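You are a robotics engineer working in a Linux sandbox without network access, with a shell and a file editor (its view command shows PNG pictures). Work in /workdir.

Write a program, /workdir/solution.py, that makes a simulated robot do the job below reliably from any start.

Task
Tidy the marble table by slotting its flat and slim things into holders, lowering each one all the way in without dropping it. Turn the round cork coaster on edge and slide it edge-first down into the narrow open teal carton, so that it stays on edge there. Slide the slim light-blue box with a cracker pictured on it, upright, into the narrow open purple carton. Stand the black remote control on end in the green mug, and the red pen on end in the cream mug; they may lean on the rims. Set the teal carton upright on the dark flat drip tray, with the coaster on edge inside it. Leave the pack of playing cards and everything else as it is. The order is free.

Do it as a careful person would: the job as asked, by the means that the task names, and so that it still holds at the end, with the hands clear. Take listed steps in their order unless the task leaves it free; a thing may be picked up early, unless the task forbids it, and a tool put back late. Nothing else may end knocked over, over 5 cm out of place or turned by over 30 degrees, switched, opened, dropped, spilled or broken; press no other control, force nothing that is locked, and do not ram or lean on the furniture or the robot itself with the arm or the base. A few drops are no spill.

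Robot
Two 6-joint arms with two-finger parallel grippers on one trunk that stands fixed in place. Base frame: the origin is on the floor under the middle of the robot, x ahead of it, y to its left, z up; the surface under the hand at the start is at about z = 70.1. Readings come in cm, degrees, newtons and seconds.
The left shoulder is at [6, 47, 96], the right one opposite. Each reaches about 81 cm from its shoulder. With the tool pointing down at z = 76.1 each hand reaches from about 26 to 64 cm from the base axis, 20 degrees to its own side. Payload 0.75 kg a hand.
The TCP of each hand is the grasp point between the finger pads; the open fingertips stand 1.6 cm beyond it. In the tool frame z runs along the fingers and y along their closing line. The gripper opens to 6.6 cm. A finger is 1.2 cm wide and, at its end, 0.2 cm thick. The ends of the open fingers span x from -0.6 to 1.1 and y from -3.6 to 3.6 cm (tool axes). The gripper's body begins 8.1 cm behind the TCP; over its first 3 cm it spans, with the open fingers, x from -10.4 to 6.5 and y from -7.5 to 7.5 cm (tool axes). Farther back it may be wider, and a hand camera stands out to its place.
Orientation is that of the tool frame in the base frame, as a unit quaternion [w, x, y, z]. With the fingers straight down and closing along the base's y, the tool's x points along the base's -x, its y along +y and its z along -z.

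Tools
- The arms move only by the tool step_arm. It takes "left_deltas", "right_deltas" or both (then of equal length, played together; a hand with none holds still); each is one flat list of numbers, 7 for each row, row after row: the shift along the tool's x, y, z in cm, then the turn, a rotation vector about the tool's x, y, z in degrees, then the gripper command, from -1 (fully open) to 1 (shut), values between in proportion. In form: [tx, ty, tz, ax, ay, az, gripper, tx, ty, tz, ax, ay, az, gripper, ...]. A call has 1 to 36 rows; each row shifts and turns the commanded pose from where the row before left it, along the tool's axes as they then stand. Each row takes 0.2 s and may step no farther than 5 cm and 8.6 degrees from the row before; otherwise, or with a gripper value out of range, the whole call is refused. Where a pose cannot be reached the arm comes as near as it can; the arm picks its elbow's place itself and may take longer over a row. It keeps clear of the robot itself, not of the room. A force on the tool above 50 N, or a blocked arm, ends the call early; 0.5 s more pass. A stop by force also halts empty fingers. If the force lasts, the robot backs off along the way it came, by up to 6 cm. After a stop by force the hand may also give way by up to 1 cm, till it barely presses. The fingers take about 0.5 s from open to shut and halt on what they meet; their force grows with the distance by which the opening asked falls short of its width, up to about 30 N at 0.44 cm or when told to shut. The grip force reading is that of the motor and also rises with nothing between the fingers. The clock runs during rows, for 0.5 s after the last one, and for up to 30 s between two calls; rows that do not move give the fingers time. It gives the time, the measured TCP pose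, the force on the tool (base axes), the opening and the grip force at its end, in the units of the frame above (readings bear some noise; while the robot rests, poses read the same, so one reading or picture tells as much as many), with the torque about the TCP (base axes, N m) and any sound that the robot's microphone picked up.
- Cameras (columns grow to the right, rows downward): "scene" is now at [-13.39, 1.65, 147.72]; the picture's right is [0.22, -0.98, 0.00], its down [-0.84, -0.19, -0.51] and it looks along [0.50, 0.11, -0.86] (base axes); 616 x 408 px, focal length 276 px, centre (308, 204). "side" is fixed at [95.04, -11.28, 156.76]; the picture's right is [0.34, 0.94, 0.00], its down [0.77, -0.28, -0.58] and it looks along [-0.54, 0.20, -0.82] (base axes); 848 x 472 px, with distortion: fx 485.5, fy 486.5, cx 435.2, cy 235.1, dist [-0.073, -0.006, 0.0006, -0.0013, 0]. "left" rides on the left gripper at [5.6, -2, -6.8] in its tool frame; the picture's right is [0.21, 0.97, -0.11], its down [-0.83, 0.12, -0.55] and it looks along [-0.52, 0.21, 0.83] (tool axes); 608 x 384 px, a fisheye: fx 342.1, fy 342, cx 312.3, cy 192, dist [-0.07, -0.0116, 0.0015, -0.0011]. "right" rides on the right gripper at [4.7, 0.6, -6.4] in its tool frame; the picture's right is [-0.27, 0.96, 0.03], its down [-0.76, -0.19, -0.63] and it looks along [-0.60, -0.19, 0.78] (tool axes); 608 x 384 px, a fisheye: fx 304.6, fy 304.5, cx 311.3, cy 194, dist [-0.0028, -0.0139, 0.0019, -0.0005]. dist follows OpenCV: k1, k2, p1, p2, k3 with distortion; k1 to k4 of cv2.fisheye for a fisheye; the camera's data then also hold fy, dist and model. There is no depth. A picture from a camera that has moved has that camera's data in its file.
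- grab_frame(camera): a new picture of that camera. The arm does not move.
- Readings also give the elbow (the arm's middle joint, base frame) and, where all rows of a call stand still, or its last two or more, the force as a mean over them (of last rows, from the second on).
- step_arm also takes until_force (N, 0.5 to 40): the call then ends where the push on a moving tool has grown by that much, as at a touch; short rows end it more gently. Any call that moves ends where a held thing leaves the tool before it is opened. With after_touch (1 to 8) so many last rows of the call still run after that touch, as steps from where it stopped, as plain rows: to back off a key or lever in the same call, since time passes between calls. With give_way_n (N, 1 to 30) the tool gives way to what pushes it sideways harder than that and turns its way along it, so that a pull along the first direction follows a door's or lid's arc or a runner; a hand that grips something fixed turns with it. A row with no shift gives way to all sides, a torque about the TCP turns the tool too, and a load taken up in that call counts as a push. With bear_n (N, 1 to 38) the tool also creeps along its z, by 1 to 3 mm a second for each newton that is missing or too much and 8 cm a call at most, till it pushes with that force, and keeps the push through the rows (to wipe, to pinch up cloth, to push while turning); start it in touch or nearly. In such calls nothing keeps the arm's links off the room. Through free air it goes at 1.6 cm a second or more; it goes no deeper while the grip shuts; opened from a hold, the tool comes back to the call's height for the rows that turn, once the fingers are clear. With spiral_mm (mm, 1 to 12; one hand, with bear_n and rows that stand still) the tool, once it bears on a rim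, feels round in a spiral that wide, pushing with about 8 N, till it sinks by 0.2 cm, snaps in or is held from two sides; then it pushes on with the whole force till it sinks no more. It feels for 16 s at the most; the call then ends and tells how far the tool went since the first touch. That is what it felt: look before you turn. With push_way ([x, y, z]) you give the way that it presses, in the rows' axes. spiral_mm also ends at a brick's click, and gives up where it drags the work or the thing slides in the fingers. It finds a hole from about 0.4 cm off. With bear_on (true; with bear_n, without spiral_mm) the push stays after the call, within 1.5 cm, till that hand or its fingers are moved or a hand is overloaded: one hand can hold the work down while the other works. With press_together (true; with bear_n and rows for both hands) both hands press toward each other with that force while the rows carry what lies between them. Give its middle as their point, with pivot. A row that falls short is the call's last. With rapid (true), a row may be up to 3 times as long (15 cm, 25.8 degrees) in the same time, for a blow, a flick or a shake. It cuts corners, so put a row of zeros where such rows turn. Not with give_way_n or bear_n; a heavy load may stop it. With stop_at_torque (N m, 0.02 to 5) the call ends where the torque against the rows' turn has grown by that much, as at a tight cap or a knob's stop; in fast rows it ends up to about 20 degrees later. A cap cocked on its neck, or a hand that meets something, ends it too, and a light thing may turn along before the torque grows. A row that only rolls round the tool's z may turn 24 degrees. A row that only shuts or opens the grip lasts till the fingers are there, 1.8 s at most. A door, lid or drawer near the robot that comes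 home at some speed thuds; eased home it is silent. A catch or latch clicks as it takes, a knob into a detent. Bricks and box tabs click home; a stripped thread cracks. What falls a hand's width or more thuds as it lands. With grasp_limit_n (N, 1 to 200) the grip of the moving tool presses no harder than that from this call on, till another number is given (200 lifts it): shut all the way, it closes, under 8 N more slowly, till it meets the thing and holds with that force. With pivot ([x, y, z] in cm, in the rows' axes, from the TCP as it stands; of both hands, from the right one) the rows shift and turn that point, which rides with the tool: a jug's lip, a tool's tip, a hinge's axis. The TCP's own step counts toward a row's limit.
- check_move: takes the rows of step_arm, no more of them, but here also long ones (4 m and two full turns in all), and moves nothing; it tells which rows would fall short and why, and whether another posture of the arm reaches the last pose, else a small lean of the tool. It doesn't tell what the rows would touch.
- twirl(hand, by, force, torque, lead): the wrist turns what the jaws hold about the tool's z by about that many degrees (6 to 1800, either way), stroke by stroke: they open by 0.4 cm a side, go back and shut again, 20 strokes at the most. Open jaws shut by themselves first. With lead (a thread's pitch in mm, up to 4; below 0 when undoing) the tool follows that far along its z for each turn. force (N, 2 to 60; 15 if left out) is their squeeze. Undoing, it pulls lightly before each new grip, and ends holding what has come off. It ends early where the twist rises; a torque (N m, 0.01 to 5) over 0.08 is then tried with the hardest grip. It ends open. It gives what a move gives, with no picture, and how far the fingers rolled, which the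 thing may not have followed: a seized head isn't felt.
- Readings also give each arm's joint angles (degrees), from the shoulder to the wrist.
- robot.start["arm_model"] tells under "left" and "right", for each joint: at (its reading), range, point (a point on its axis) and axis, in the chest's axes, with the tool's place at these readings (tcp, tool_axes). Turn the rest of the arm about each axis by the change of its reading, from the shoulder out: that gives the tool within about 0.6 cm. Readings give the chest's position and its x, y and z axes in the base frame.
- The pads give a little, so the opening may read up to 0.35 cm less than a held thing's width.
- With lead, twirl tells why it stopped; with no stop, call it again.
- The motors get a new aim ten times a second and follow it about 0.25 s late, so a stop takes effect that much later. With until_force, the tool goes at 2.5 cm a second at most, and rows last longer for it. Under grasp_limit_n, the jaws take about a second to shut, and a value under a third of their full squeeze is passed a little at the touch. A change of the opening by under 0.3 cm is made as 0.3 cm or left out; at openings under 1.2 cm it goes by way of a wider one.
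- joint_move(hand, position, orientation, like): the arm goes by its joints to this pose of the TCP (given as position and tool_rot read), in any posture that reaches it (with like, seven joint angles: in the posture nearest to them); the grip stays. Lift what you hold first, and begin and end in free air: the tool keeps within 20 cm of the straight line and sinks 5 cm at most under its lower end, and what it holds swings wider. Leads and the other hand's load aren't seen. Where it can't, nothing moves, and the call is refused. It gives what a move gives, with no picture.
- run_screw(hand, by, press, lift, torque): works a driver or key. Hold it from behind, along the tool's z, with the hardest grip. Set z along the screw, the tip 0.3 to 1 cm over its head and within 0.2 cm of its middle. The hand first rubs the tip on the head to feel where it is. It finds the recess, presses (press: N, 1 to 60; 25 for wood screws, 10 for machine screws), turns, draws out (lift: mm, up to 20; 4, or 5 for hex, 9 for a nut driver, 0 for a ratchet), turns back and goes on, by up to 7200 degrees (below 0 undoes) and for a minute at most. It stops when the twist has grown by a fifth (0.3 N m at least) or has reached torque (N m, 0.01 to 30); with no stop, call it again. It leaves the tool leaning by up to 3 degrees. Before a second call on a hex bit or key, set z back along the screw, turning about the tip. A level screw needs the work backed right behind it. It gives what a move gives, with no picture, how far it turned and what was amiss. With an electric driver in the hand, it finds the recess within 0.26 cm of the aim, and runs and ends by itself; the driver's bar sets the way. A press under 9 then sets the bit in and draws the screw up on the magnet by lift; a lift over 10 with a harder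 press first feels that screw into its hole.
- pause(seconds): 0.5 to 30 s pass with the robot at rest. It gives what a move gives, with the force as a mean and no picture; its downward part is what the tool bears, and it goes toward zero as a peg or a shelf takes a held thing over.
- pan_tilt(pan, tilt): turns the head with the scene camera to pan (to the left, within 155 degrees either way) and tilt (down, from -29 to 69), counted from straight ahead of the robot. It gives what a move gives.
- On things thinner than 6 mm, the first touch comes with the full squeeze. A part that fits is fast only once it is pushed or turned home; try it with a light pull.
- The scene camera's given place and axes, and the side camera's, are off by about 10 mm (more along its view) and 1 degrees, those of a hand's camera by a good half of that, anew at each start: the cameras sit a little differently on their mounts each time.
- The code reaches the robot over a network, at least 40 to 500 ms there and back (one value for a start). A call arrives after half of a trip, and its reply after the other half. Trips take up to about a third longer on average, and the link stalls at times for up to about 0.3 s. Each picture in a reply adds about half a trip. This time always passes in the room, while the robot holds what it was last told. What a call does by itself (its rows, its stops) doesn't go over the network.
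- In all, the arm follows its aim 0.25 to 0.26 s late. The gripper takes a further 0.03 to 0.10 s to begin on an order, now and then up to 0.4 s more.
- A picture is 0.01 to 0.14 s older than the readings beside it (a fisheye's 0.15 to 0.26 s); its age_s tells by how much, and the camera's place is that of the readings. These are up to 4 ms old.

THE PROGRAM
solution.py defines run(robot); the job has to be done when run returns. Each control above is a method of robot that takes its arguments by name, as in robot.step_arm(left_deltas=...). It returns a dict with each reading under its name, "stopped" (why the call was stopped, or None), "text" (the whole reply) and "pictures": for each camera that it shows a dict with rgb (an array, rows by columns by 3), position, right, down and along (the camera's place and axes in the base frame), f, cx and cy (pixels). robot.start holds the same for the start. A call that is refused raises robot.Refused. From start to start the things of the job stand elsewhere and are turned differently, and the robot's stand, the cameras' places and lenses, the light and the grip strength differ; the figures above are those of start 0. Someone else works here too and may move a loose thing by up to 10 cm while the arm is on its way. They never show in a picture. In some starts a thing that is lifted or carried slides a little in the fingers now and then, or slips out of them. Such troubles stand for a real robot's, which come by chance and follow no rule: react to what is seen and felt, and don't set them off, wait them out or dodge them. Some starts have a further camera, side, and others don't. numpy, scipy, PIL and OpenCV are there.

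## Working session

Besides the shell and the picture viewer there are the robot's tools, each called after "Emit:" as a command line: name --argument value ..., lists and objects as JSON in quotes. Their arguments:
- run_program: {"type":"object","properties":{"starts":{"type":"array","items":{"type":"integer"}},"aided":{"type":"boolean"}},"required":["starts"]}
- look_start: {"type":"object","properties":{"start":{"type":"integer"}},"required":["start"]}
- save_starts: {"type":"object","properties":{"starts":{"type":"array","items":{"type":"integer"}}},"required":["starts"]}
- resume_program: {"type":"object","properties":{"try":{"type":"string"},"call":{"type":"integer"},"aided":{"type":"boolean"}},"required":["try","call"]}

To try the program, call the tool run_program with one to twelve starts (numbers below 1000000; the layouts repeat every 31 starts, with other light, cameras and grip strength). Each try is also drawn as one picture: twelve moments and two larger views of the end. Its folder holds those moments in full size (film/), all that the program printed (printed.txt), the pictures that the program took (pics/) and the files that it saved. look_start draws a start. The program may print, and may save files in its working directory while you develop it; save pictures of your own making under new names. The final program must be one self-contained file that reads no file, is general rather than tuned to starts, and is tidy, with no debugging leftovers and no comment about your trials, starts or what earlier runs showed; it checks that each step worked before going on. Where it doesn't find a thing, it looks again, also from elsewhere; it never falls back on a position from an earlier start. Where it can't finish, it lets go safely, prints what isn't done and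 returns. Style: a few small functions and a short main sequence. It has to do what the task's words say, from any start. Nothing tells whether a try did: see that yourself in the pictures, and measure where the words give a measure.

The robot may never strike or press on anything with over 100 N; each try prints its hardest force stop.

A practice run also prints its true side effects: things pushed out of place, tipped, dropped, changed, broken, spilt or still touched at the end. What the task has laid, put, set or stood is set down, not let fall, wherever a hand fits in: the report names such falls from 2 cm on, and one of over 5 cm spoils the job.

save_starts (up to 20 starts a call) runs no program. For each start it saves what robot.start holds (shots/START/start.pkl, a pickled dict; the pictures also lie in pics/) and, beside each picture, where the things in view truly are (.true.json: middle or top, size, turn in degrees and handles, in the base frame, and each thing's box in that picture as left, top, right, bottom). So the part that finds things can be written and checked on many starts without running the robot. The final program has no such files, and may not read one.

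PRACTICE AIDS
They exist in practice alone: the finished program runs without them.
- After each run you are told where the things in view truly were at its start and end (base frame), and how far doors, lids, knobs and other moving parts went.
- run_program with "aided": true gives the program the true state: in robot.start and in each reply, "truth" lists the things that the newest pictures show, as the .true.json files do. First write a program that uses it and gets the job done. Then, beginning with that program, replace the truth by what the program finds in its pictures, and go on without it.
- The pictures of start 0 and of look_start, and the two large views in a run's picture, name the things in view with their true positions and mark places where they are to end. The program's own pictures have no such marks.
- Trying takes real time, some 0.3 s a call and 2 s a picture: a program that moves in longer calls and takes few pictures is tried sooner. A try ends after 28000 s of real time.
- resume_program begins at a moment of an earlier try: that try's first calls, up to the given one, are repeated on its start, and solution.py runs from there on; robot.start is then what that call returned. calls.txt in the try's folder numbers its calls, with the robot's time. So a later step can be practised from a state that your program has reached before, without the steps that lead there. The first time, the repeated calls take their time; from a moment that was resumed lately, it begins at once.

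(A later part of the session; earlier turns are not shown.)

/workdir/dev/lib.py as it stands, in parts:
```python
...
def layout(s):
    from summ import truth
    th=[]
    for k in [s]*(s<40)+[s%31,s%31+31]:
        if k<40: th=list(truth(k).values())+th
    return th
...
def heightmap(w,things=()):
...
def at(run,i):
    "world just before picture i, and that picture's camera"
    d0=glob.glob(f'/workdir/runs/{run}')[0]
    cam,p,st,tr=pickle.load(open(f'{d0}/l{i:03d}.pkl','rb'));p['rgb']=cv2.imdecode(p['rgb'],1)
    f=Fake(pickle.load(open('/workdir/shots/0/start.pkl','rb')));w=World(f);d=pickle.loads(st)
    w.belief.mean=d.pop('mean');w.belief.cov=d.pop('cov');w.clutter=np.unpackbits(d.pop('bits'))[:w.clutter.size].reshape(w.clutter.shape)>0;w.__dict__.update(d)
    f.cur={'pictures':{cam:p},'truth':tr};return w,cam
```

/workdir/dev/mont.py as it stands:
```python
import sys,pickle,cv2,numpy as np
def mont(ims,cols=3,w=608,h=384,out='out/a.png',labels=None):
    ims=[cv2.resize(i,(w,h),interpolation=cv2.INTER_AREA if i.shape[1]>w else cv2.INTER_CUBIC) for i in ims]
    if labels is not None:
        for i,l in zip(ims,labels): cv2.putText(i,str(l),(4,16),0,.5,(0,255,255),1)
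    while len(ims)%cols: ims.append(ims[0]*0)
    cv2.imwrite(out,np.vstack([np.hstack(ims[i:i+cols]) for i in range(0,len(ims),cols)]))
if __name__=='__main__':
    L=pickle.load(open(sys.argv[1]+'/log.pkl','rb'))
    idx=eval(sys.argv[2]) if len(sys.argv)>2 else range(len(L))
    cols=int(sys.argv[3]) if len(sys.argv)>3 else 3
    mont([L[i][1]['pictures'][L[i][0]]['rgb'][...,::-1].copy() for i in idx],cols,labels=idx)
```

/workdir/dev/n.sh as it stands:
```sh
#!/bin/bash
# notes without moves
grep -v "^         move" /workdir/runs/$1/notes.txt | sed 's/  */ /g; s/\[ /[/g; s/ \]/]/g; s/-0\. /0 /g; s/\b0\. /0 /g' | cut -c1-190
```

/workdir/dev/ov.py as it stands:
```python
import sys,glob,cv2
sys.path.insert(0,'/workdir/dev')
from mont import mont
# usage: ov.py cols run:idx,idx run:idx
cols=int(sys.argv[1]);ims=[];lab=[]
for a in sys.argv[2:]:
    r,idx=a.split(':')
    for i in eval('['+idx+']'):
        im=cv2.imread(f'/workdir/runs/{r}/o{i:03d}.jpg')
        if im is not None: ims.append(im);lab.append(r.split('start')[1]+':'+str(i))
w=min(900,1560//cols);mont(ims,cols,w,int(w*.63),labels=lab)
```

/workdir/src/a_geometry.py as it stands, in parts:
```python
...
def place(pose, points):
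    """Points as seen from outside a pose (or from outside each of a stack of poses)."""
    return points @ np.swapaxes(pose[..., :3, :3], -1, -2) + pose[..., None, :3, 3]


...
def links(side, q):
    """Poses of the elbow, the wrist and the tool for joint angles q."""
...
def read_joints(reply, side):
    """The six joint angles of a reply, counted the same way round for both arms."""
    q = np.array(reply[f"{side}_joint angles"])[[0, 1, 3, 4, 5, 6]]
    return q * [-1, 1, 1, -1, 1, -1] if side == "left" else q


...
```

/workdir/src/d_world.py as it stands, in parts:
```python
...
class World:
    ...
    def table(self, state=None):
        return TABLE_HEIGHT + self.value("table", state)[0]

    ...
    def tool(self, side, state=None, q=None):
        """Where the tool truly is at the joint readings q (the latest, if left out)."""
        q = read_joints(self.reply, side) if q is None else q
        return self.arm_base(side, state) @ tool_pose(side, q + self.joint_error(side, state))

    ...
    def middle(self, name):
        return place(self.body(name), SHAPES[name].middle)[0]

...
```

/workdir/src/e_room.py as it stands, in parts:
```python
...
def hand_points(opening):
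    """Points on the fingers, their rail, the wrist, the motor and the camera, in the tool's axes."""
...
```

View /workdir/out/a.png

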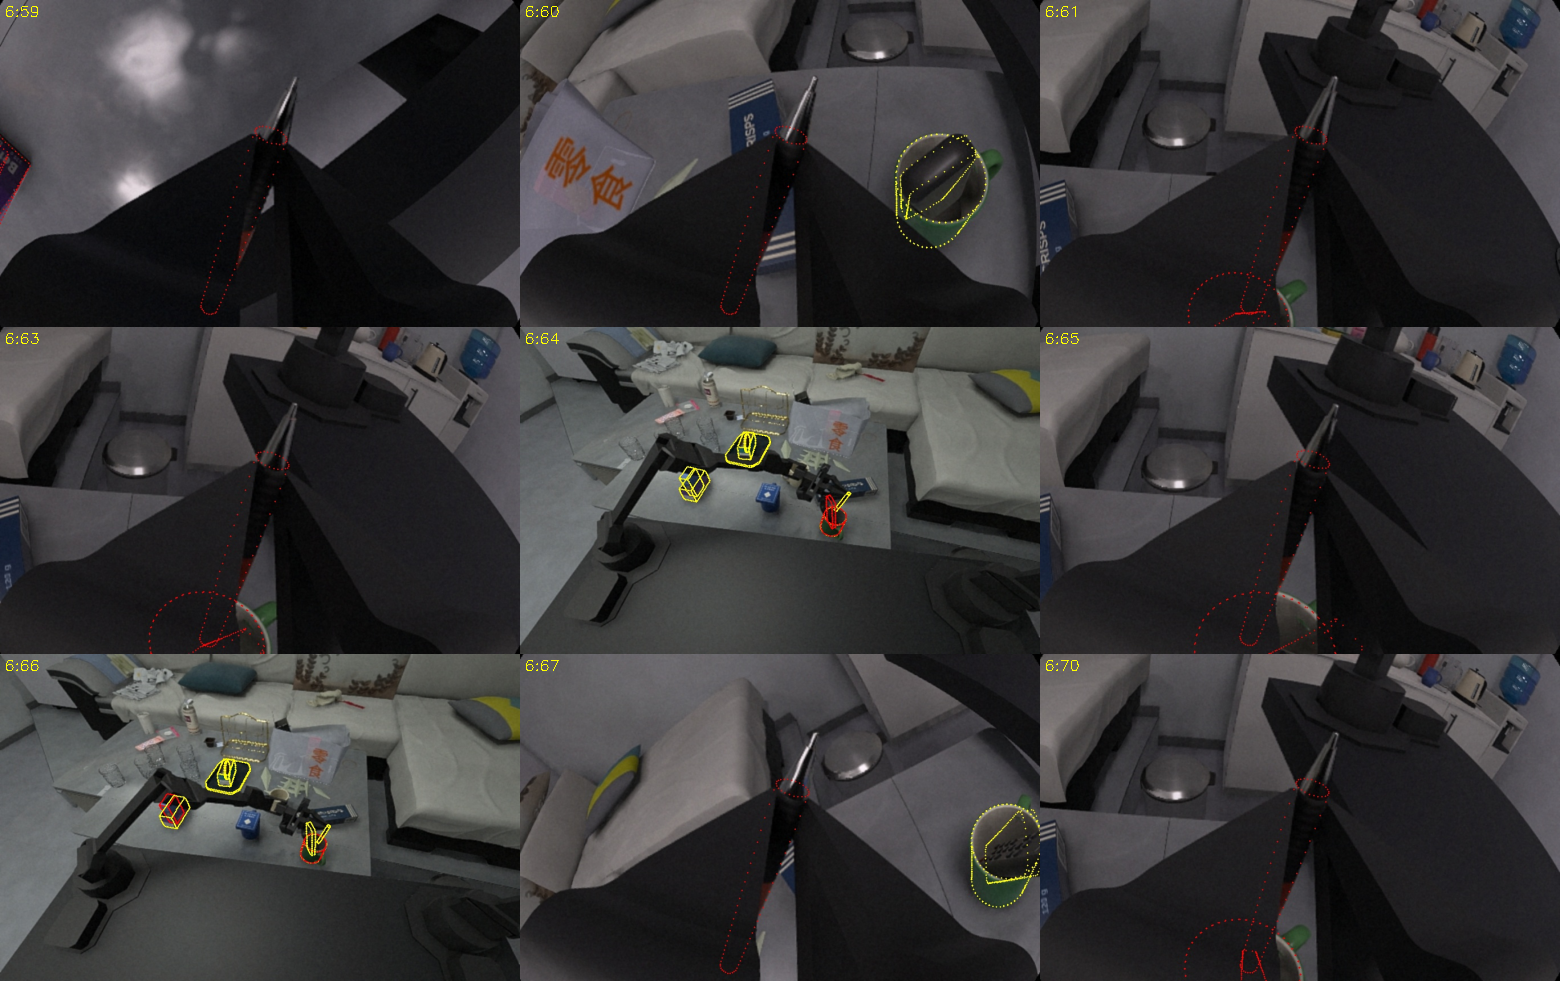

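```bash
cd /workdir && dev/n.sh 014_start6 | grep -n "NEW\|LOST\|try" | cut -c1-200 | head -20; echo; sed -n '/PLAN remote/,/PLAN pen/p' runs/014_start7/notes.txt | sed 's/  */ /g' | cut -c1-170 | head -100
```

```text
1: pic 0 s 3 coas gree crac purp teal crea tray NEW coaster [43.4 47.6 77.8] NEW green mug [32.5 -11.8 74.9] NEW cracker box [51.8 73.1 76.2] NEW purple carton [43.8 47.9 73.7] NEW teal carton
6: pic 4 l 28 coas purp teal pen tray NEW pen [25.1 26.8 71.]
7: pic 5 l 36 gree teal crea remo pen tray NEW remote [25. 6.5 71.4]
14: pic 12 r 92 coas gree purp teal crea pen tray NEW pen [-2. 2.7 0.]
15: pic 13 s 103 coas gree crac purp teal crea remo pen tray NEW cream mug [1. -0.4 -0.1]
18: pic 14 l 111 coas purp teal remo pen NEW pen [1.7 -2.8 -0.4]

PLAN remote right 1.1 False False
 move l 27 to [ 50. -14. 100. 0. 90. 0.] miss [ 0.25 -0.08 0.06] w 6.23
> pick remote
 move r 38 to [ 49. 14. 120. 39. 31. -50.] miss [-0. 0.09 0.3 ] w 6.61
 pic 45 r 319 coas crac purp teal remo pen 
 move r 7 to [ 49. 19. 112. 51. 31. -91.] miss [ 0.02 -0.12 -0.27] w 6.61
 move r 4 to [ 49. 25. 113. 61. 27. -103.] miss [-0.07 0.06 0.16] w 6.61
 pic 46 r 324 crac purp remo pen 
confirm remote [-0. 0. 0. -0. -0. -0.] [ 2.5 0.5 3.4 -0.2 0.4 0.4]
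 move r 4 to [ 49. 31. 113. 71. 24. -115.] miss [ 0.15 0.06 -0.23] w 6.61
 move r 1 to [ 49. 31. 113. 71. 24. -115.] miss [ 0.18 0.25 -0.1 ] w 6.61
 move r 1 to [ 49. 31. 113. 71. 24. -115.] miss [-0. 0.02 -0.11] w 6.61
 pic 47 r 330 crac purp remo pen 
confirm remote [-0. 0. 0. 0. -0. 0.] [-0.1 0. -0.1 0.1 -0. 0.3]
 move r 1 to [ 49. 31. 113. 71. 24. -115.] miss [-0.12 -0.03 0.12] w 6.61
 move r 1 to [ 49. 31. 113. 71. 24. -115.] miss [-0.2 -0.09 0.02] w 6.61
 move r 1 to [ 49. 31. 113. 71. 24. -115.] miss [-0.16 -0.11 -0.06] w 6.61
 move r 1 to [ 49. 31. 113. 71. 24. -115.] miss [ 0.05 -0.01 -0.05] w 6.61
 move r 8 to [ 49. 38. 112. 83. 23. -128.] miss [ 0.18 0.07 -0.03] w 6.61
 pic 48 r 338 crac purp 
 pic 49 s 338 coas gree crac purp teal crea remo pen tray 
confirm remote [ 0. -0. 0. 0.1 0. 0.1] [ 0.1 0.2 -0. -0.2 0.2 -0.7]
 move r 1 to [ 49. 39. 112. 84. 23. -128.] miss [0.26 0.09 0.06] w 4.51
 move r 17 to [ 49. 19. 111. 51. 31. -91.] miss [ 0.13 -0.12 -0.21] w 4.51
 pic 50 r 347 purp teal remo* T:[ 2.5 -0. -0.1] err [ 0.2 -0.1 -0.1] tilt 0 z84.1
> slot_in remote
 move r 31 to [ 55. 29. 88. -39. 104. -35.] miss [-0.16 0.15 -0.17] w 4.51
 pic 51 r 356 gree remo* T:[ 2.5 0.1 -0.2] err [ 0.1 0. -0.3] tilt 94 z87.8
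 move r 2 to [ 59. 31. 86. -37. 99. -38.] miss [-0.14 -0.13 -0.19] w 4.51
 pic 52 r 358 remo* T:[ 2.5 0.1 -0.2] err [ 0.2 -0. -0.3] tilt 89 z86.0
 pic 53 s 358 coas gree crac purp teal crea pen tray T:[ 2.5 0.1 -0.2] err [ 0.2 -0. -0.3] tilt 89 z86.0
confirm green mug [ 0. 0. 0. -0.1 -0. -0.1] [-2.6 -0.2 2. 0.7 0.1 -0.1]
 move r 3 to [ 59. 34. 87. -37. 95. -35.] miss [-0.08 0.13 0.18] w 4.51
 move r 1 to [ 59. 34. 87. -37. 95. -35.] miss [-0.09 0.14 -0.02] w 4.51
 move r 1 to [ 59. 34. 87. -37. 95. -35.] miss [ 0.05 -0.02 -0.02] w 4.51
 pic 54 r 363 gree remo* T:[ 2.5 0.1 -0.2] err [ 0.1 0. -0.3] tilt 89 z82.6
confirm green mug [-0. 0. -0. 0.1 0.1 -0.1] [ 0. 0.1 -0.1 0.1 0.1 -0.2]
 move r 1 to [ 59. 34. 87. -37. 95. -35.] miss [ 0.05 -0.12 -0.12] w 4.51
 move r 1 to [ 59. 34. 87. -37. 95. -35.] miss [ 0.06 0.02 -0.07] w 4.51
 move r 16 to [ 59. 45. 88. -36. 86. -28.] miss [0.29 0.29 1.23] w 4.51
 pic 55 r 371 gree remo* T:[ 2.5 -0.1 -0.4] err [ 0.2 -0.1 -0.5] tilt 89 z74.8
confirm green mug [-0. 0. -0.1 0.4 -0.2 -0.4] [-1.9 0.3 1.5 -0.5 -0.5 -1.5]
! SETBACK slot_in the right arm stopped: stopped in row 9 (right hand): the force on the tool passed its limit at 50 N (the readings are from after the stop); the command
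 move r 15 to [ 59. 31. 86. -37. 99. -38.] miss [-0.01 -0.15 0.2 ] w 4.51
> slot_in remote
 move r 3 to [ 53. 29. 86. -35. 103. -38.] miss [-0. -0.1 -0.12] w 4.51
 pic 56 r 381 gree remo* T:[ 2.5 -0.1 -0.3] err [ 0.2 -0.2 -0.4] tilt 90 z87.4
 move r 3 to [ 59. 31. 86. -38. 98. -38.] miss [-0.13 -0.06 0.12] w 4.51
 pic 57 r 384 gree remo* T:[ 2.4 -0.3 -0.3] err [ 0.1 -0.4 -0.4] tilt 88 z86.4
confirm green mug [-0. -0. -0. -0.2 -0. 0. ] [-3. -0.2 2.1 -0. -0.3 0.1]
 move r 3 to [ 59. 34. 87. -37. 94. -35.] miss [-0.05 0.46 0.14] w 4.51
 move r 1 to [ 59. 34. 87. -37. 94. -35.] miss [-0.15 0. -0.24] w 4.51
 move r 1 to [ 59. 34. 87. -37. 94. -34.] miss [-0.06 -0.16 0.03] w 4.51
 move r 1 to [ 59. 34. 87. -37. 94. -34.] miss [ 0.04 -0.04 -0.06] w 4.51
 pic 58 r 389 gree remo* T:[ 2.4 -0.2 -0.3] err [ 0.1 -0.3 -0.3] tilt 88 z82.6
confirm green mug [-0. -0. 0. 0.4 0. -0.3] [ 0. 0. -0. 0.2 0. -0.5]
 move r 1 to [ 59. 34. 88. -38. 94. -35.] miss [-0.01 -0.07 -0.01] w 4.51
 move r 16 to [ 59. 44. 88. -37. 84. -28.] miss [0.3 0.12 1.23] w 4.51
 pic 59 r 395 gree remo* T:[ 2.4 -0.4 -0.4] err [ 0.1 -0.5 -0.5] tilt 88 z74.8
confirm green mug [-0. -0. -0. 1.1 -0.2 -0.9] [-1.9 0.2 1.4 0.9 -0.7 -0.9]
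! SETBACK slot_in the right arm stopped: stopped in row 9 (right hand): the force on the tool passed its limit at 50 N (the readings are from after the stop); the command
 move r 15 to [ 59. 30. 86. -38. 97. -38.] miss [ 0.02 0.05 -0.09] w 4.51
> slot_in remote
 move r 2 to [ 61. 30. 88. -46. 104. -41.] miss [0.22 0.08 0.1 ] w 4.51
 pic 60 r 406 remo* T:[ 2.5 -0.2 -0.2] err [ 0.2 -0.3 -0.3] tilt 99 z89.0
 pic 61 s 406 coas gree crac purp teal crea remo* pen tray NEW green mug [1.5 0.6 0. ] NEW remote [ 0.9 -2.1 9.8] T:[ 2.4 -0.2 -0.3] err [-9.6 -0.3 2.1] tilt 99 z89.0
 move r 2 to [ 60. 30. 87. -39. 96. -39.] miss [ 0.13 -0.33 0.22] w 4.51
 pic 62 r 409 T:[ 2.4 -0.1 -0.2] err [-9.7 -0.2 2.2] tilt 88 z86.5
 pic 63 s 409 coas gree crac purp teal crea remo* pen tray T:[ 2.4 -0.1 -0.2] err [-9.6 -0.1 2.2] tilt 88 z86.5
 move r 1 to [ 60. 30. 87. -39. 96. -39.] miss [0.17 0.03 0.13] w 4.51
 pic 64 r 412 gree T:[ 2.3 0. -0.2] err [-9.7 -0. 2.2] tilt 87 z86.3
 move r 7 to [ 63. 24. 95. -23. 70. -50.] miss [ 0.01 -0.26 -0.38] w 4.51
 pic 65 r 416 crea T:[ 2.5 0. -0.1] err [-9.5 -0. 2.3] tilt 61 z80.5
 pic 66 s 416 coas gree crac purp teal crea pen tray T:[ 2.5 0. -0.1] err [-9.5 -0. 2.3] tilt 61 z80.5
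confirm green mug [-0.1 -0.3 0. -0.6 -0.1 1.1] [-1.4 -0.5 2.8 0.2 -0.6 1.6]
 move r 3 to [ 63. 29. 95. -23. 66. -47.] miss [-0.21 0.06 0.15] w 4.51
 move r 1 to [ 63. 29. 95. -23. 66. -47.] miss [-0.13 -0.09 -0.15] w 4.51
 move r 1 to [ 63. 29. 95. -23. 66. -47.] miss [-0.04 0.15 0.36] w 4.51
 move r 1 to [ 63. 29. 95. -23. 66. -47.] miss [-0.05 0.03 -0.04] w 4.51
 pic 67 r 422 crea T:[ 2.5 -0. -0.1] err [-9.5 -0.1 2.4] tilt 60 z77.3
 pic 68 s 422 coas crac purp teal crea pen tray T:[ 2.5 -0. -0.1] err [-9.5 -0.1 2.4] tilt 60 z77.3
unconfirmed green mug
confirm green mug [ 0. 0. 0. -0. 0. 0.] [ 0.1 -0. 0. 0.2 0. -0.3]
 move r 1 to [ 63. 29. 95. -23. 66. -47.] miss [ 0.03 -0.16 -0.06] w 4.51
 move r 1 to [ 63. 29. 95. -23. 66. -47.] miss [-0.04 -0.03 0.03] w 4.51
 move r 16 to [ 63. 40. 96. -25. 55. -41.] miss [0.57 0.46 0.72] w 4.51
 pic 69 r 430 remo* NEW remote [-2.5 3.7 -6.8] T:[3.1 0. 1.4] err [-2.1 -0. -0.6] tilt 26 z71.1
 pic 70 s 430 coas crac purp teal crea pen tray T:[3.1 0. 1.4] err [-2.1 -0. -0.6] tilt 26 z71.1
unconfirmed green mug
! SETBACK slot_in the green mug or the load has shifted
 move r 17 to [ 63. 25. 93. -22. 71. -49.] miss [ 0.12 0.21 -0.16] w 4.51
> slot_in remote
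 move r 39 to [ 1. 9. 134. 84. 76. -91.] miss [-0.06 -0.05 0.16] w 4.51
 pic 71 r 446 teal crea remo* tray T:[3. 0.1 1.5] err [-2.1 0.1 -0.4] tilt 85 z86.9
 pic 72 s 446 coas gree crac purp teal crea remo* pen tray NEW green mug [ 2.2 -5.1 -0.1] NEW remote [1.4 0. 1.4] T:[3. 0.1 1.5] err [-0.1 0.1 -0.2] tilt 85 z86.9
 move r 9 to [-13. -2. 139. 73. 62. -52.] miss [-0.05 -0.02 -0.15] w 4.51
 pic 73 r 452 coas gree remo* T:[3.2 0.1 1.5] err [ 0.2 0. -0.1] tilt 70 z88.8
 move r 54 to [ 62. 19. 114. -74. 89. 140.] miss [-0.09 -0.03 -0.06] w 4.51
 pic 74 r 466 remo* T:[2.9 0.1 1.4] err [-0. 0. -0.2] tilt 79 z85.9
 pic 75 s 466 coas gree crac purp teal crea pen tray T:[2.9 0.1 1.4] err [-0. 0. -0.2] tilt 79 z85.9
```

```bash
cd /workdir && python3 dev/ov.py 3 014_start6:0,13,5 014_start7:53,54,55,61,59,63; awk '$2>362 && $2<380' runs/014_start7/calls.txt
```

```text
172 362.3 s step_arm
173 363.4 s step_arm
174 363.7 s grab_frame
175 365.4 s step_arm
176 366.4 s step_arm
177 370.6 s step_arm
178 370.9 s grab_frame
179 374.2 s step_arm
180 375.2 s joint_move
181 379.1 s step_arm
```

View /workdir/out/a.png

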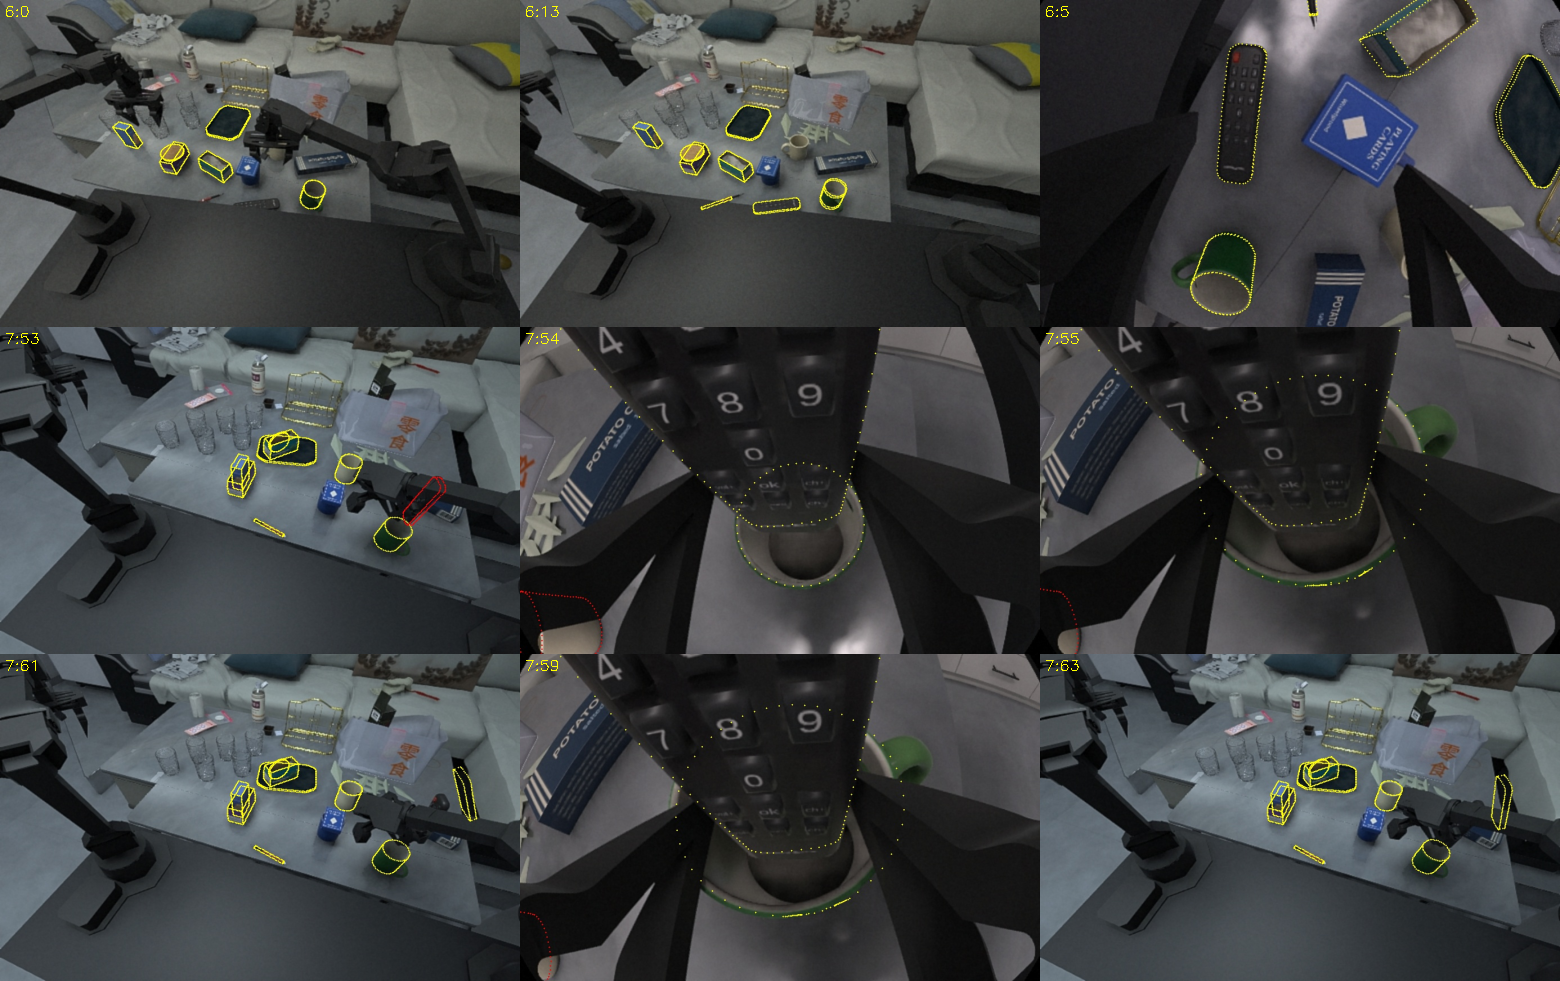

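```bash
cd /workdir && export OMP_NUM_THREADS=1 && cat > dev/q.py <<'E'
exec(open('/workdir/dev/lib.py').read())
w,c=at('014_start7',55)
th=layout(7)
for t in th:
    if t['name'] in('pack of cards','mug','crisp box'): print({k:v for k,v in t.items() if k!='box'})
T=w.tool('right');print(T.round(2),w.table(),w.middle('green mug'))
P=place(T,hand_points(4.5));print(P[np.argsort(P[:,2])[:14]].round(1))
q=read_joints(w.reply,'right');print([l[:3,3].round(1) for l in links('right',q)], w.reply['right_force'])
im=heightmap(w,th)
for p in P: cv2.circle(im,(int((95-p[1])*4+2),int((89-p[0])*4+2)),1,(255,0,255) if p[2]<w.table()+12 else (0,200,255))
cv2.imwrite('out/a.png',cv2.resize(im[:,150:650],None,fx=2,fy=2))
E
python3 dev/q.py
```

```text
{'name': 'mug', 'top': [36.1, -23.1, 72.1], 'size': [5.1, 5.1], 'yaw': -146.0}
{'name': 'pack of cards', 'centre': [42.4, -2.7, 81.9], 'size': [6.2, 9.1, 2.0], 'yaw': -89.0, 'tilt': 0, 'foot_top_z': [80.9, 82.9]}
{'name': 'mug', 'centre': [45.7, -2.7, 76.2], 'size': [11.6, 7.8, 9.5], 'yaw': 1.0, 'tilt': 0, 'foot_top_z': [71.4, 80.9], 'handles': [[51.0, -2.6, 77.0]]}
{'name': 'mug', 'centre': [34.7, -24.2, 76.2], 'size': [11.6, 7.8, 9.5], 'yaw': -146.0, 'tilt': 0, 'foot_top_z': [71.4, 80.9], 'handles': [[30.3, -27.2, 77.0]]}
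{'name': 'mug', 'centre': [60.3, -7.9, 76.2], 'size': [11.6, 7.8, 9.5], 'yaw': -112.0, 'tilt': 0, 'foot_top_z': [71.4, 80.9], 'handles': [[58.3, -12.9, 77.0]]}
{'name': 'mug', 'top': [61.0, -6.2, 72.1], 'size': [5.1, 5.1], 'yaw': -112.0}
{'name': 'pack of cards', 'centre': [42.4, -2.7, 81.9], 'size': [6.2, 9.1, 2.0], 'yaw': -89.0, 'tilt': 0, 'foot_top_z': [80.9, 82.9]}
{'name': 'mug', 'centre': [45.7, -2.7, 76.2], 'size': [11.6, 7.8, 9.5], 'yaw': 1.0, 'tilt': 0, 'foot_top_z': [71.4, 80.9], 'handles': [[51.0, -2.6, 77.0]]}
{'name': 'mug', 'centre': [34.7, -24.2, 76.2], 'size': [11.6, 7.8, 9.5], 'yaw': -146.0, 'tilt': 0, 'foot_top_z': [71.4, 80.9], 'handles': [[30.3, -27.2, 77.0]]}
{'name': 'mug', 'centre': [60.3, -7.9, 76.2], 'size': [11.6, 7.8, 9.5], 'yaw': -112.0, 'tilt': 0, 'foot_top_z': [71.4, 80.9], 'handles': [[58.3, -12.9, 77.0]]}
{'name': 'mug', 'top': [61.0, -6.2, 72.1], 'size': [5.1, 5.1], 'yaw': -112.0}
{'name': 'pack of cards', 'centre': [42.4, -2.7, 81.9], 'size': [6.2, 9.1, 2.0], 'yaw': -89.0, 'tilt': 0, 'foot_top_z': [80.9, 82.9]}
{'name': 'mug', 'centre': [45.7, -2.7, 76.2], 'size': [11.6, 7.8, 9.5], 'yaw': 1.0, 'tilt': 0, 'foot_top_z': [71.4, 80.9], 'handles': [[51.0, -2.6, 77.0]]}
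{'name': 'mug', 'centre': [34.7, -24.2, 76.2], 'size': [11.6, 7.8, 9.5], 'yaw': -146.0, 'tilt': 0, 'foot_top_z': [71.4, 80.9], 'handles': [[30.3, -27.2, 77.0]]}
{'name': 'mug', 'centre': [60.3, -7.9, 76.2], 'size': [11.6, 7.8, 9.5], 'yaw': -112.0, 'tilt': 0, 'foot_top_z': [71.4, 80.9], 'handles': [[58.3, -12.9, 77.0]]}
[[  0.16  -0.96   0.25  35.86]
 [ -0.59  -0.29  -0.75 -21.42]
 [  0.79  -0.02  -0.61  81.35]
 [  0.     0.     0.     1.  ]] 71.27572410890666 [ 35.92 -23.14  76.11]
[[ 29.6  -8.9  78.1]
 [ 34.   -7.5  78.2]
 [ 33.9 -23.2  80.1]
 [ 38.5 -21.7  80.2]
 [ 32.2 -21.1  80.7]
 [ 38.8 -19.1  80.8]
 [ 28.5  -5.4  80.9]
 [ 32.9  -4.   81. ]
 [ 34.  -23.8  81. ]
 [ 38.7 -22.4  81.1]
 [ 30.6 -19.1  81.3]
 [ 38.9 -16.5  81.4]
 [ 30.5 -11.8  82. ]
 [ 34.9 -10.4  82.1]]
[array([ 18.7, -25.5, 113.7]), array([30.1, -6.1, 93.9]), array([ 35.7, -20.4,  81.1])] [-1.8, 0.8, 16.6]
```

View /workdir/out/a.png

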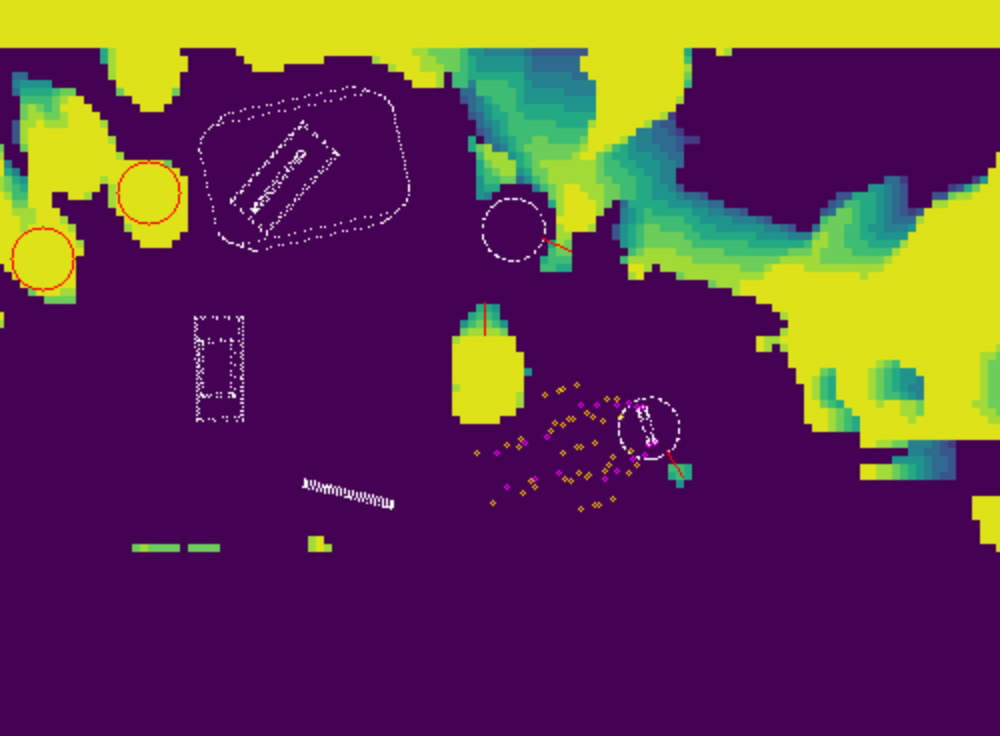

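```bash
cd /workdir && dev/n.sh 014_start8 | sed -n '/PLAN remote/,/PLAN pen/p' | head -48; echo ======; dev/n.sh 014_start10 | grep -B7 "SETBACK" | head -50
```

```text
PLAN remote right 3.2 False False
> pick remote
 pic 46 r 298 crac purp teal remo pen 
 pic 47 r 304 crac purp remo pen 
confirm remote [-0.1 -0.1 0.1 0.1 -0.1 0.2] [2.3 -0.5 3.3 -0.5 -0.1 0.7]
 pic 48 r 307 crac purp remo pen 
confirm remote [0 0 0 0 0 -0.1] [-0.1 0 -0.1 0.2 0 -0.3]
 pic 49 r 314 crac purp remo pen 
confirm remote [0 0 0 0 0 -0.] [0.3 0.1 0.4 0.1 0.5 0.1]
 pic 50 r 321 pen T:[3. -0.1 0.6] err [0.1 -0.1 0.] tilt 1 z83.3
> slot_in remote
 pic 51 r 329 gree crac purp T:[2.1 0.1 0.5] err [-0.8 0.1 -0.] tilt 95 z88.8
 pic 52 r 331 gree crac purp remo* T:[2. 0 0.7] err [-0.9 0.1 0.2] tilt 90 z85.0
confirm green mug [-0.1 0.1 0.1 0.1 1.8 -0.6] [-3.1 0.2 2. -0.3 1.5 -0.3]
 pic 53 r 337 gree crac purp T:[2.2 0 0.8] err [-0.8 0.1 0.2] tilt 92 z81.5
confirm green mug [0 0 0 -0.2 0 0.2] [0 -0.2 0.1 0.1 -0.1 0.1]
 pic 54 r 343 crac T:[2.3 0 0.7] err [-0.7 0.1 0.2] tilt 96 z75.0
 pic 55 s 343 gree crac purp teal crea remo* pen tray NEW green mug [1.5 0.2 0.] T:[2.4 0 0.8] err [-0.4 0.1 0.4] tilt 96 z75.0
! SETBACK slot_in the green mug or the load has shifted
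> slot_in remote
 pic 56 r 360 gree remo* T:[1.8 0.3 0.5] err [-1.1 0.4 0.] tilt 93 z87.4
 pic 57 r 372 gree purp remo* T:[1.7 -0.2 0.8] err [-1.2 -0.1 0.3] tilt 89 z84.8
confirm green mug [0 0 -0.2 -0.7 -0.1 -1.6] [-2.9 -0.2 1.8 -0.8 -0.1 -1.3]
 pic 58 r 375 gree purp remo* T:[1.8 -0.3 0.9] err [-1. -0.1 0.3] tilt 89 z81.5
confirm green mug [0 0 0 -0.2 0.5 -1.1] [-0.1 0 0 -0.2 0.4 -0.7]
 pic 59 r 381 remo* T:[2.1 -0.3 0.8] err [-0.7 -0.1 0.2] tilt 93 z75.1
 pic 60 s 381 gree crac purp teal crea remo* pen tray T:[2.2 -0.3 0.8] err [-0.5 -0.1 0.2] tilt 93 z75.1
confirm green mug [0.2 0.1 0 -0.2 0.4 -0.3] [-3.1 -0.8 1.1 1.1 -2.8 -2.4]
! SETBACK slot_in the remote caught on the green mug
> slot_in remote
 pic 61 r 389 gree crac purp remo* T:[1.8 -0.2 0.7] err [-0.9 -0.1 0.1] tilt 94 z88.5
 pic 62 r 392 gree purp remo* T:[1.7 -0.3 0.8] err [-1. -0.1 0.2] tilt 90 z85.3
confirm green mug [0 0 -0.1 -1. -0.1 0.5] [-3.1 -0.2 1.9 -0.6 -0.1 0.7]
 pic 63 r 397 gree purp remo* T:[1.8 -0.4 0.8] err [-0.9 -0.2 0.2] tilt 90 z81.9
confirm green mug [0 0 0 1.6 0.1 -1.1] [-0.1 0.1 0 1.5 0 -0.4]
 pic 64 r 404 remo* T:[2. -0.4 0.8] err [-0.7 -0.2 0.1] tilt 93 z75.1
 pic 65 s 404 gree crac purp teal crea remo* pen tray NEW remote [-2.3 -3.1 1.7] T:[2.2 -0.2 0.7] err [-0.1 0.1 4.3] tilt 93 z75.1
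! SETBACK slot_in the green mug or the load has shifted
> slot_in remote
 pic 66 r 416 gree T:[2.6 -0.5 1.2] err [0.3 -0.3 4.8] tilt 48 z87.7
 pic 67 r 421 T:[2.7 0.5 0.9] err [0.4 0.7 4.5] tilt 49 z83.3
 pic 68 s 421 gree crac purp teal crea pen tray T:[2.7 0.5 0.9] err [0.4 0.8 4.5] tilt 49 z83.3
confirm green mug [0 0 0 0 0 0.1] [-0.9 0.1 3.3 -0.6 -0.4 -0.8]
 pic 69 r 424 T:[2.8 0.4 1.] err [0.5 0.6 4.6] tilt 46 z80.0
 pic 70 s 424 gree crac purp teal crea pen tray T:[2.8 0.4 1.] err [0.5 0.6 4.6] tilt 46 z80.0
confirm green mug [0 0 0 -0.1 0 0.2] [0.1 0 -0.1 -0.3 0.3 0.4]
! SETBACK slot_in the right arm stopped: stopped in row 17 (right hand): the force on the tool passed its limit at 50 N (the readings are from after the stop); the commanded pose is now the 
> slot_in remote
======
 pic 17 l 107 coas purp teal tray 
confirm teal carton [0 0 0 0 0 -0.1] [-1. -0.1 4.1 0.1 0.3 -0.1]
 pic 18 l 112 purp 
 pic 19 s 112 coas gree crea remo pen tray 
unconfirmed teal carton
confirm teal carton [0 0 0 0 0 0.] [0 0.1 -0.1 -0.2 -0.2 -0.3]
 pic 20 l 121 teal NEW teal carton [0.8 5.2 0.2]
! SETBACK pick the teal carton or the load has shifted
--
> pick teal carton
 pic 21 l 134 crea pen tray 
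 pic 22 s 134 coas gree crac purp teal crea remo pen tray 
 pic 23 l 137 crea pen tray 
 pic 24 s 137 coas gree crac purp teal crea remo pen tray 
 pic 25 l 141 coas purp crea remo pen tray 
 pic 26 s 141 coas gree crac purp teal crea remo pen tray 
! SETBACK pick the teal carton is not where it was
--
> pick teal carton
 pic 28 l 146 crea remo pen tray 
 pic 29 s 146 coas gree crac purp teal crea remo pen tray 
 pic 30 l 150 crea pen tray 
 pic 31 s 150 coas gree crac teal crea remo pen tray 
 pic 32 l 154 crea pen tray 
 pic 33 s 154 coas gree crac purp teal crea remo pen tray 
! SETBACK pick the teal carton is not where it was
```

```bash
cd /workdir && dev/n.sh 014_start12 | sed -n '/let_go remote/,/PLAN pen/p' | head -16;  dev/n.sh 014_start10 | sed -n '/pic 14 /,/pic 17 /p;/pic 33 /,/pic 40 /p'; python3 dev/ov.py 3 014_start10:17,18,19,20,21,22,23,25,26
```

```text
> let_go remote green mug
 pic 57 r 342 gree 
 pic 58 s 342 coas gree crac purp teal crea remo tray 
 pic 59 r 345 gree 
 pic 60 s 345 coas gree crac purp teal crea remo tray 
 pic 61 r 348 gree 
 pic 62 s 348 coas gree crac purp teal crea remo tray 
! SETBACK let_go the remote is not where it was
! SETBACK slot_in the remote is not where it was
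 try remote [29.8 67.3 71.3] sup 0.53 share 1.00 match 0.53
 try remote [42.4 -70.3 71.3] sup 0.53 share 1.00 match 0.25
 try remote [30.1 76.2 71.3] sup 0.49 share 0.93 match 0.22
 pic 63 s 348 coas gree crac purp teal crea remo tray 
PLAN remote right 0.8 False False
> pick remote
 pic 64 r 356 gree teal crea tray 
 pic 14 l 99 coas purp pen tray 
 pic 15 s 99 coas gree teal crea remo pen tray 
 pic 16 l 103 coas purp teal tray 
 pic 17 l 107 coas purp teal tray 
 pic 33 s 154 coas gree crac purp teal crea remo pen tray 
! SETBACK pick the teal carton is not where it was
 try teal carton [45.8 13.9 73.1] sup 0.43 share 0.65 match 0.21
 try teal carton [64.7 25. 73.1] sup 0.36 share 0.17 match 0.00
 try teal carton [59.1 15.7 73.1] sup 0.00 share 0.00 match 0.00
 pic 34 s 154 coas gree crac purp teal crea remo pen tray 
PLAN teal carton left 0.5 False False
> pick teal carton
 pic 35 l 159 crea pen tray 
 pic 36 s 159 coas gree crac purp teal crea remo pen tray 
 pic 37 l 162 coas purp teal crea remo pen tray 
 pic 38 l 167 coas purp teal crea remo pen tray 
confirm teal carton [0 0 0 0.1 0.1 -0.] [-2. 0 3.4 0 0.1 -0.]
 pic 39 l 170 teal crea 
confirm teal carton [0 0 0 -0.1 0.1 0.1] [-0.1 0.1 -0.1 0.1 0 0.]
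 pic 40 l 177 teal crea 
```

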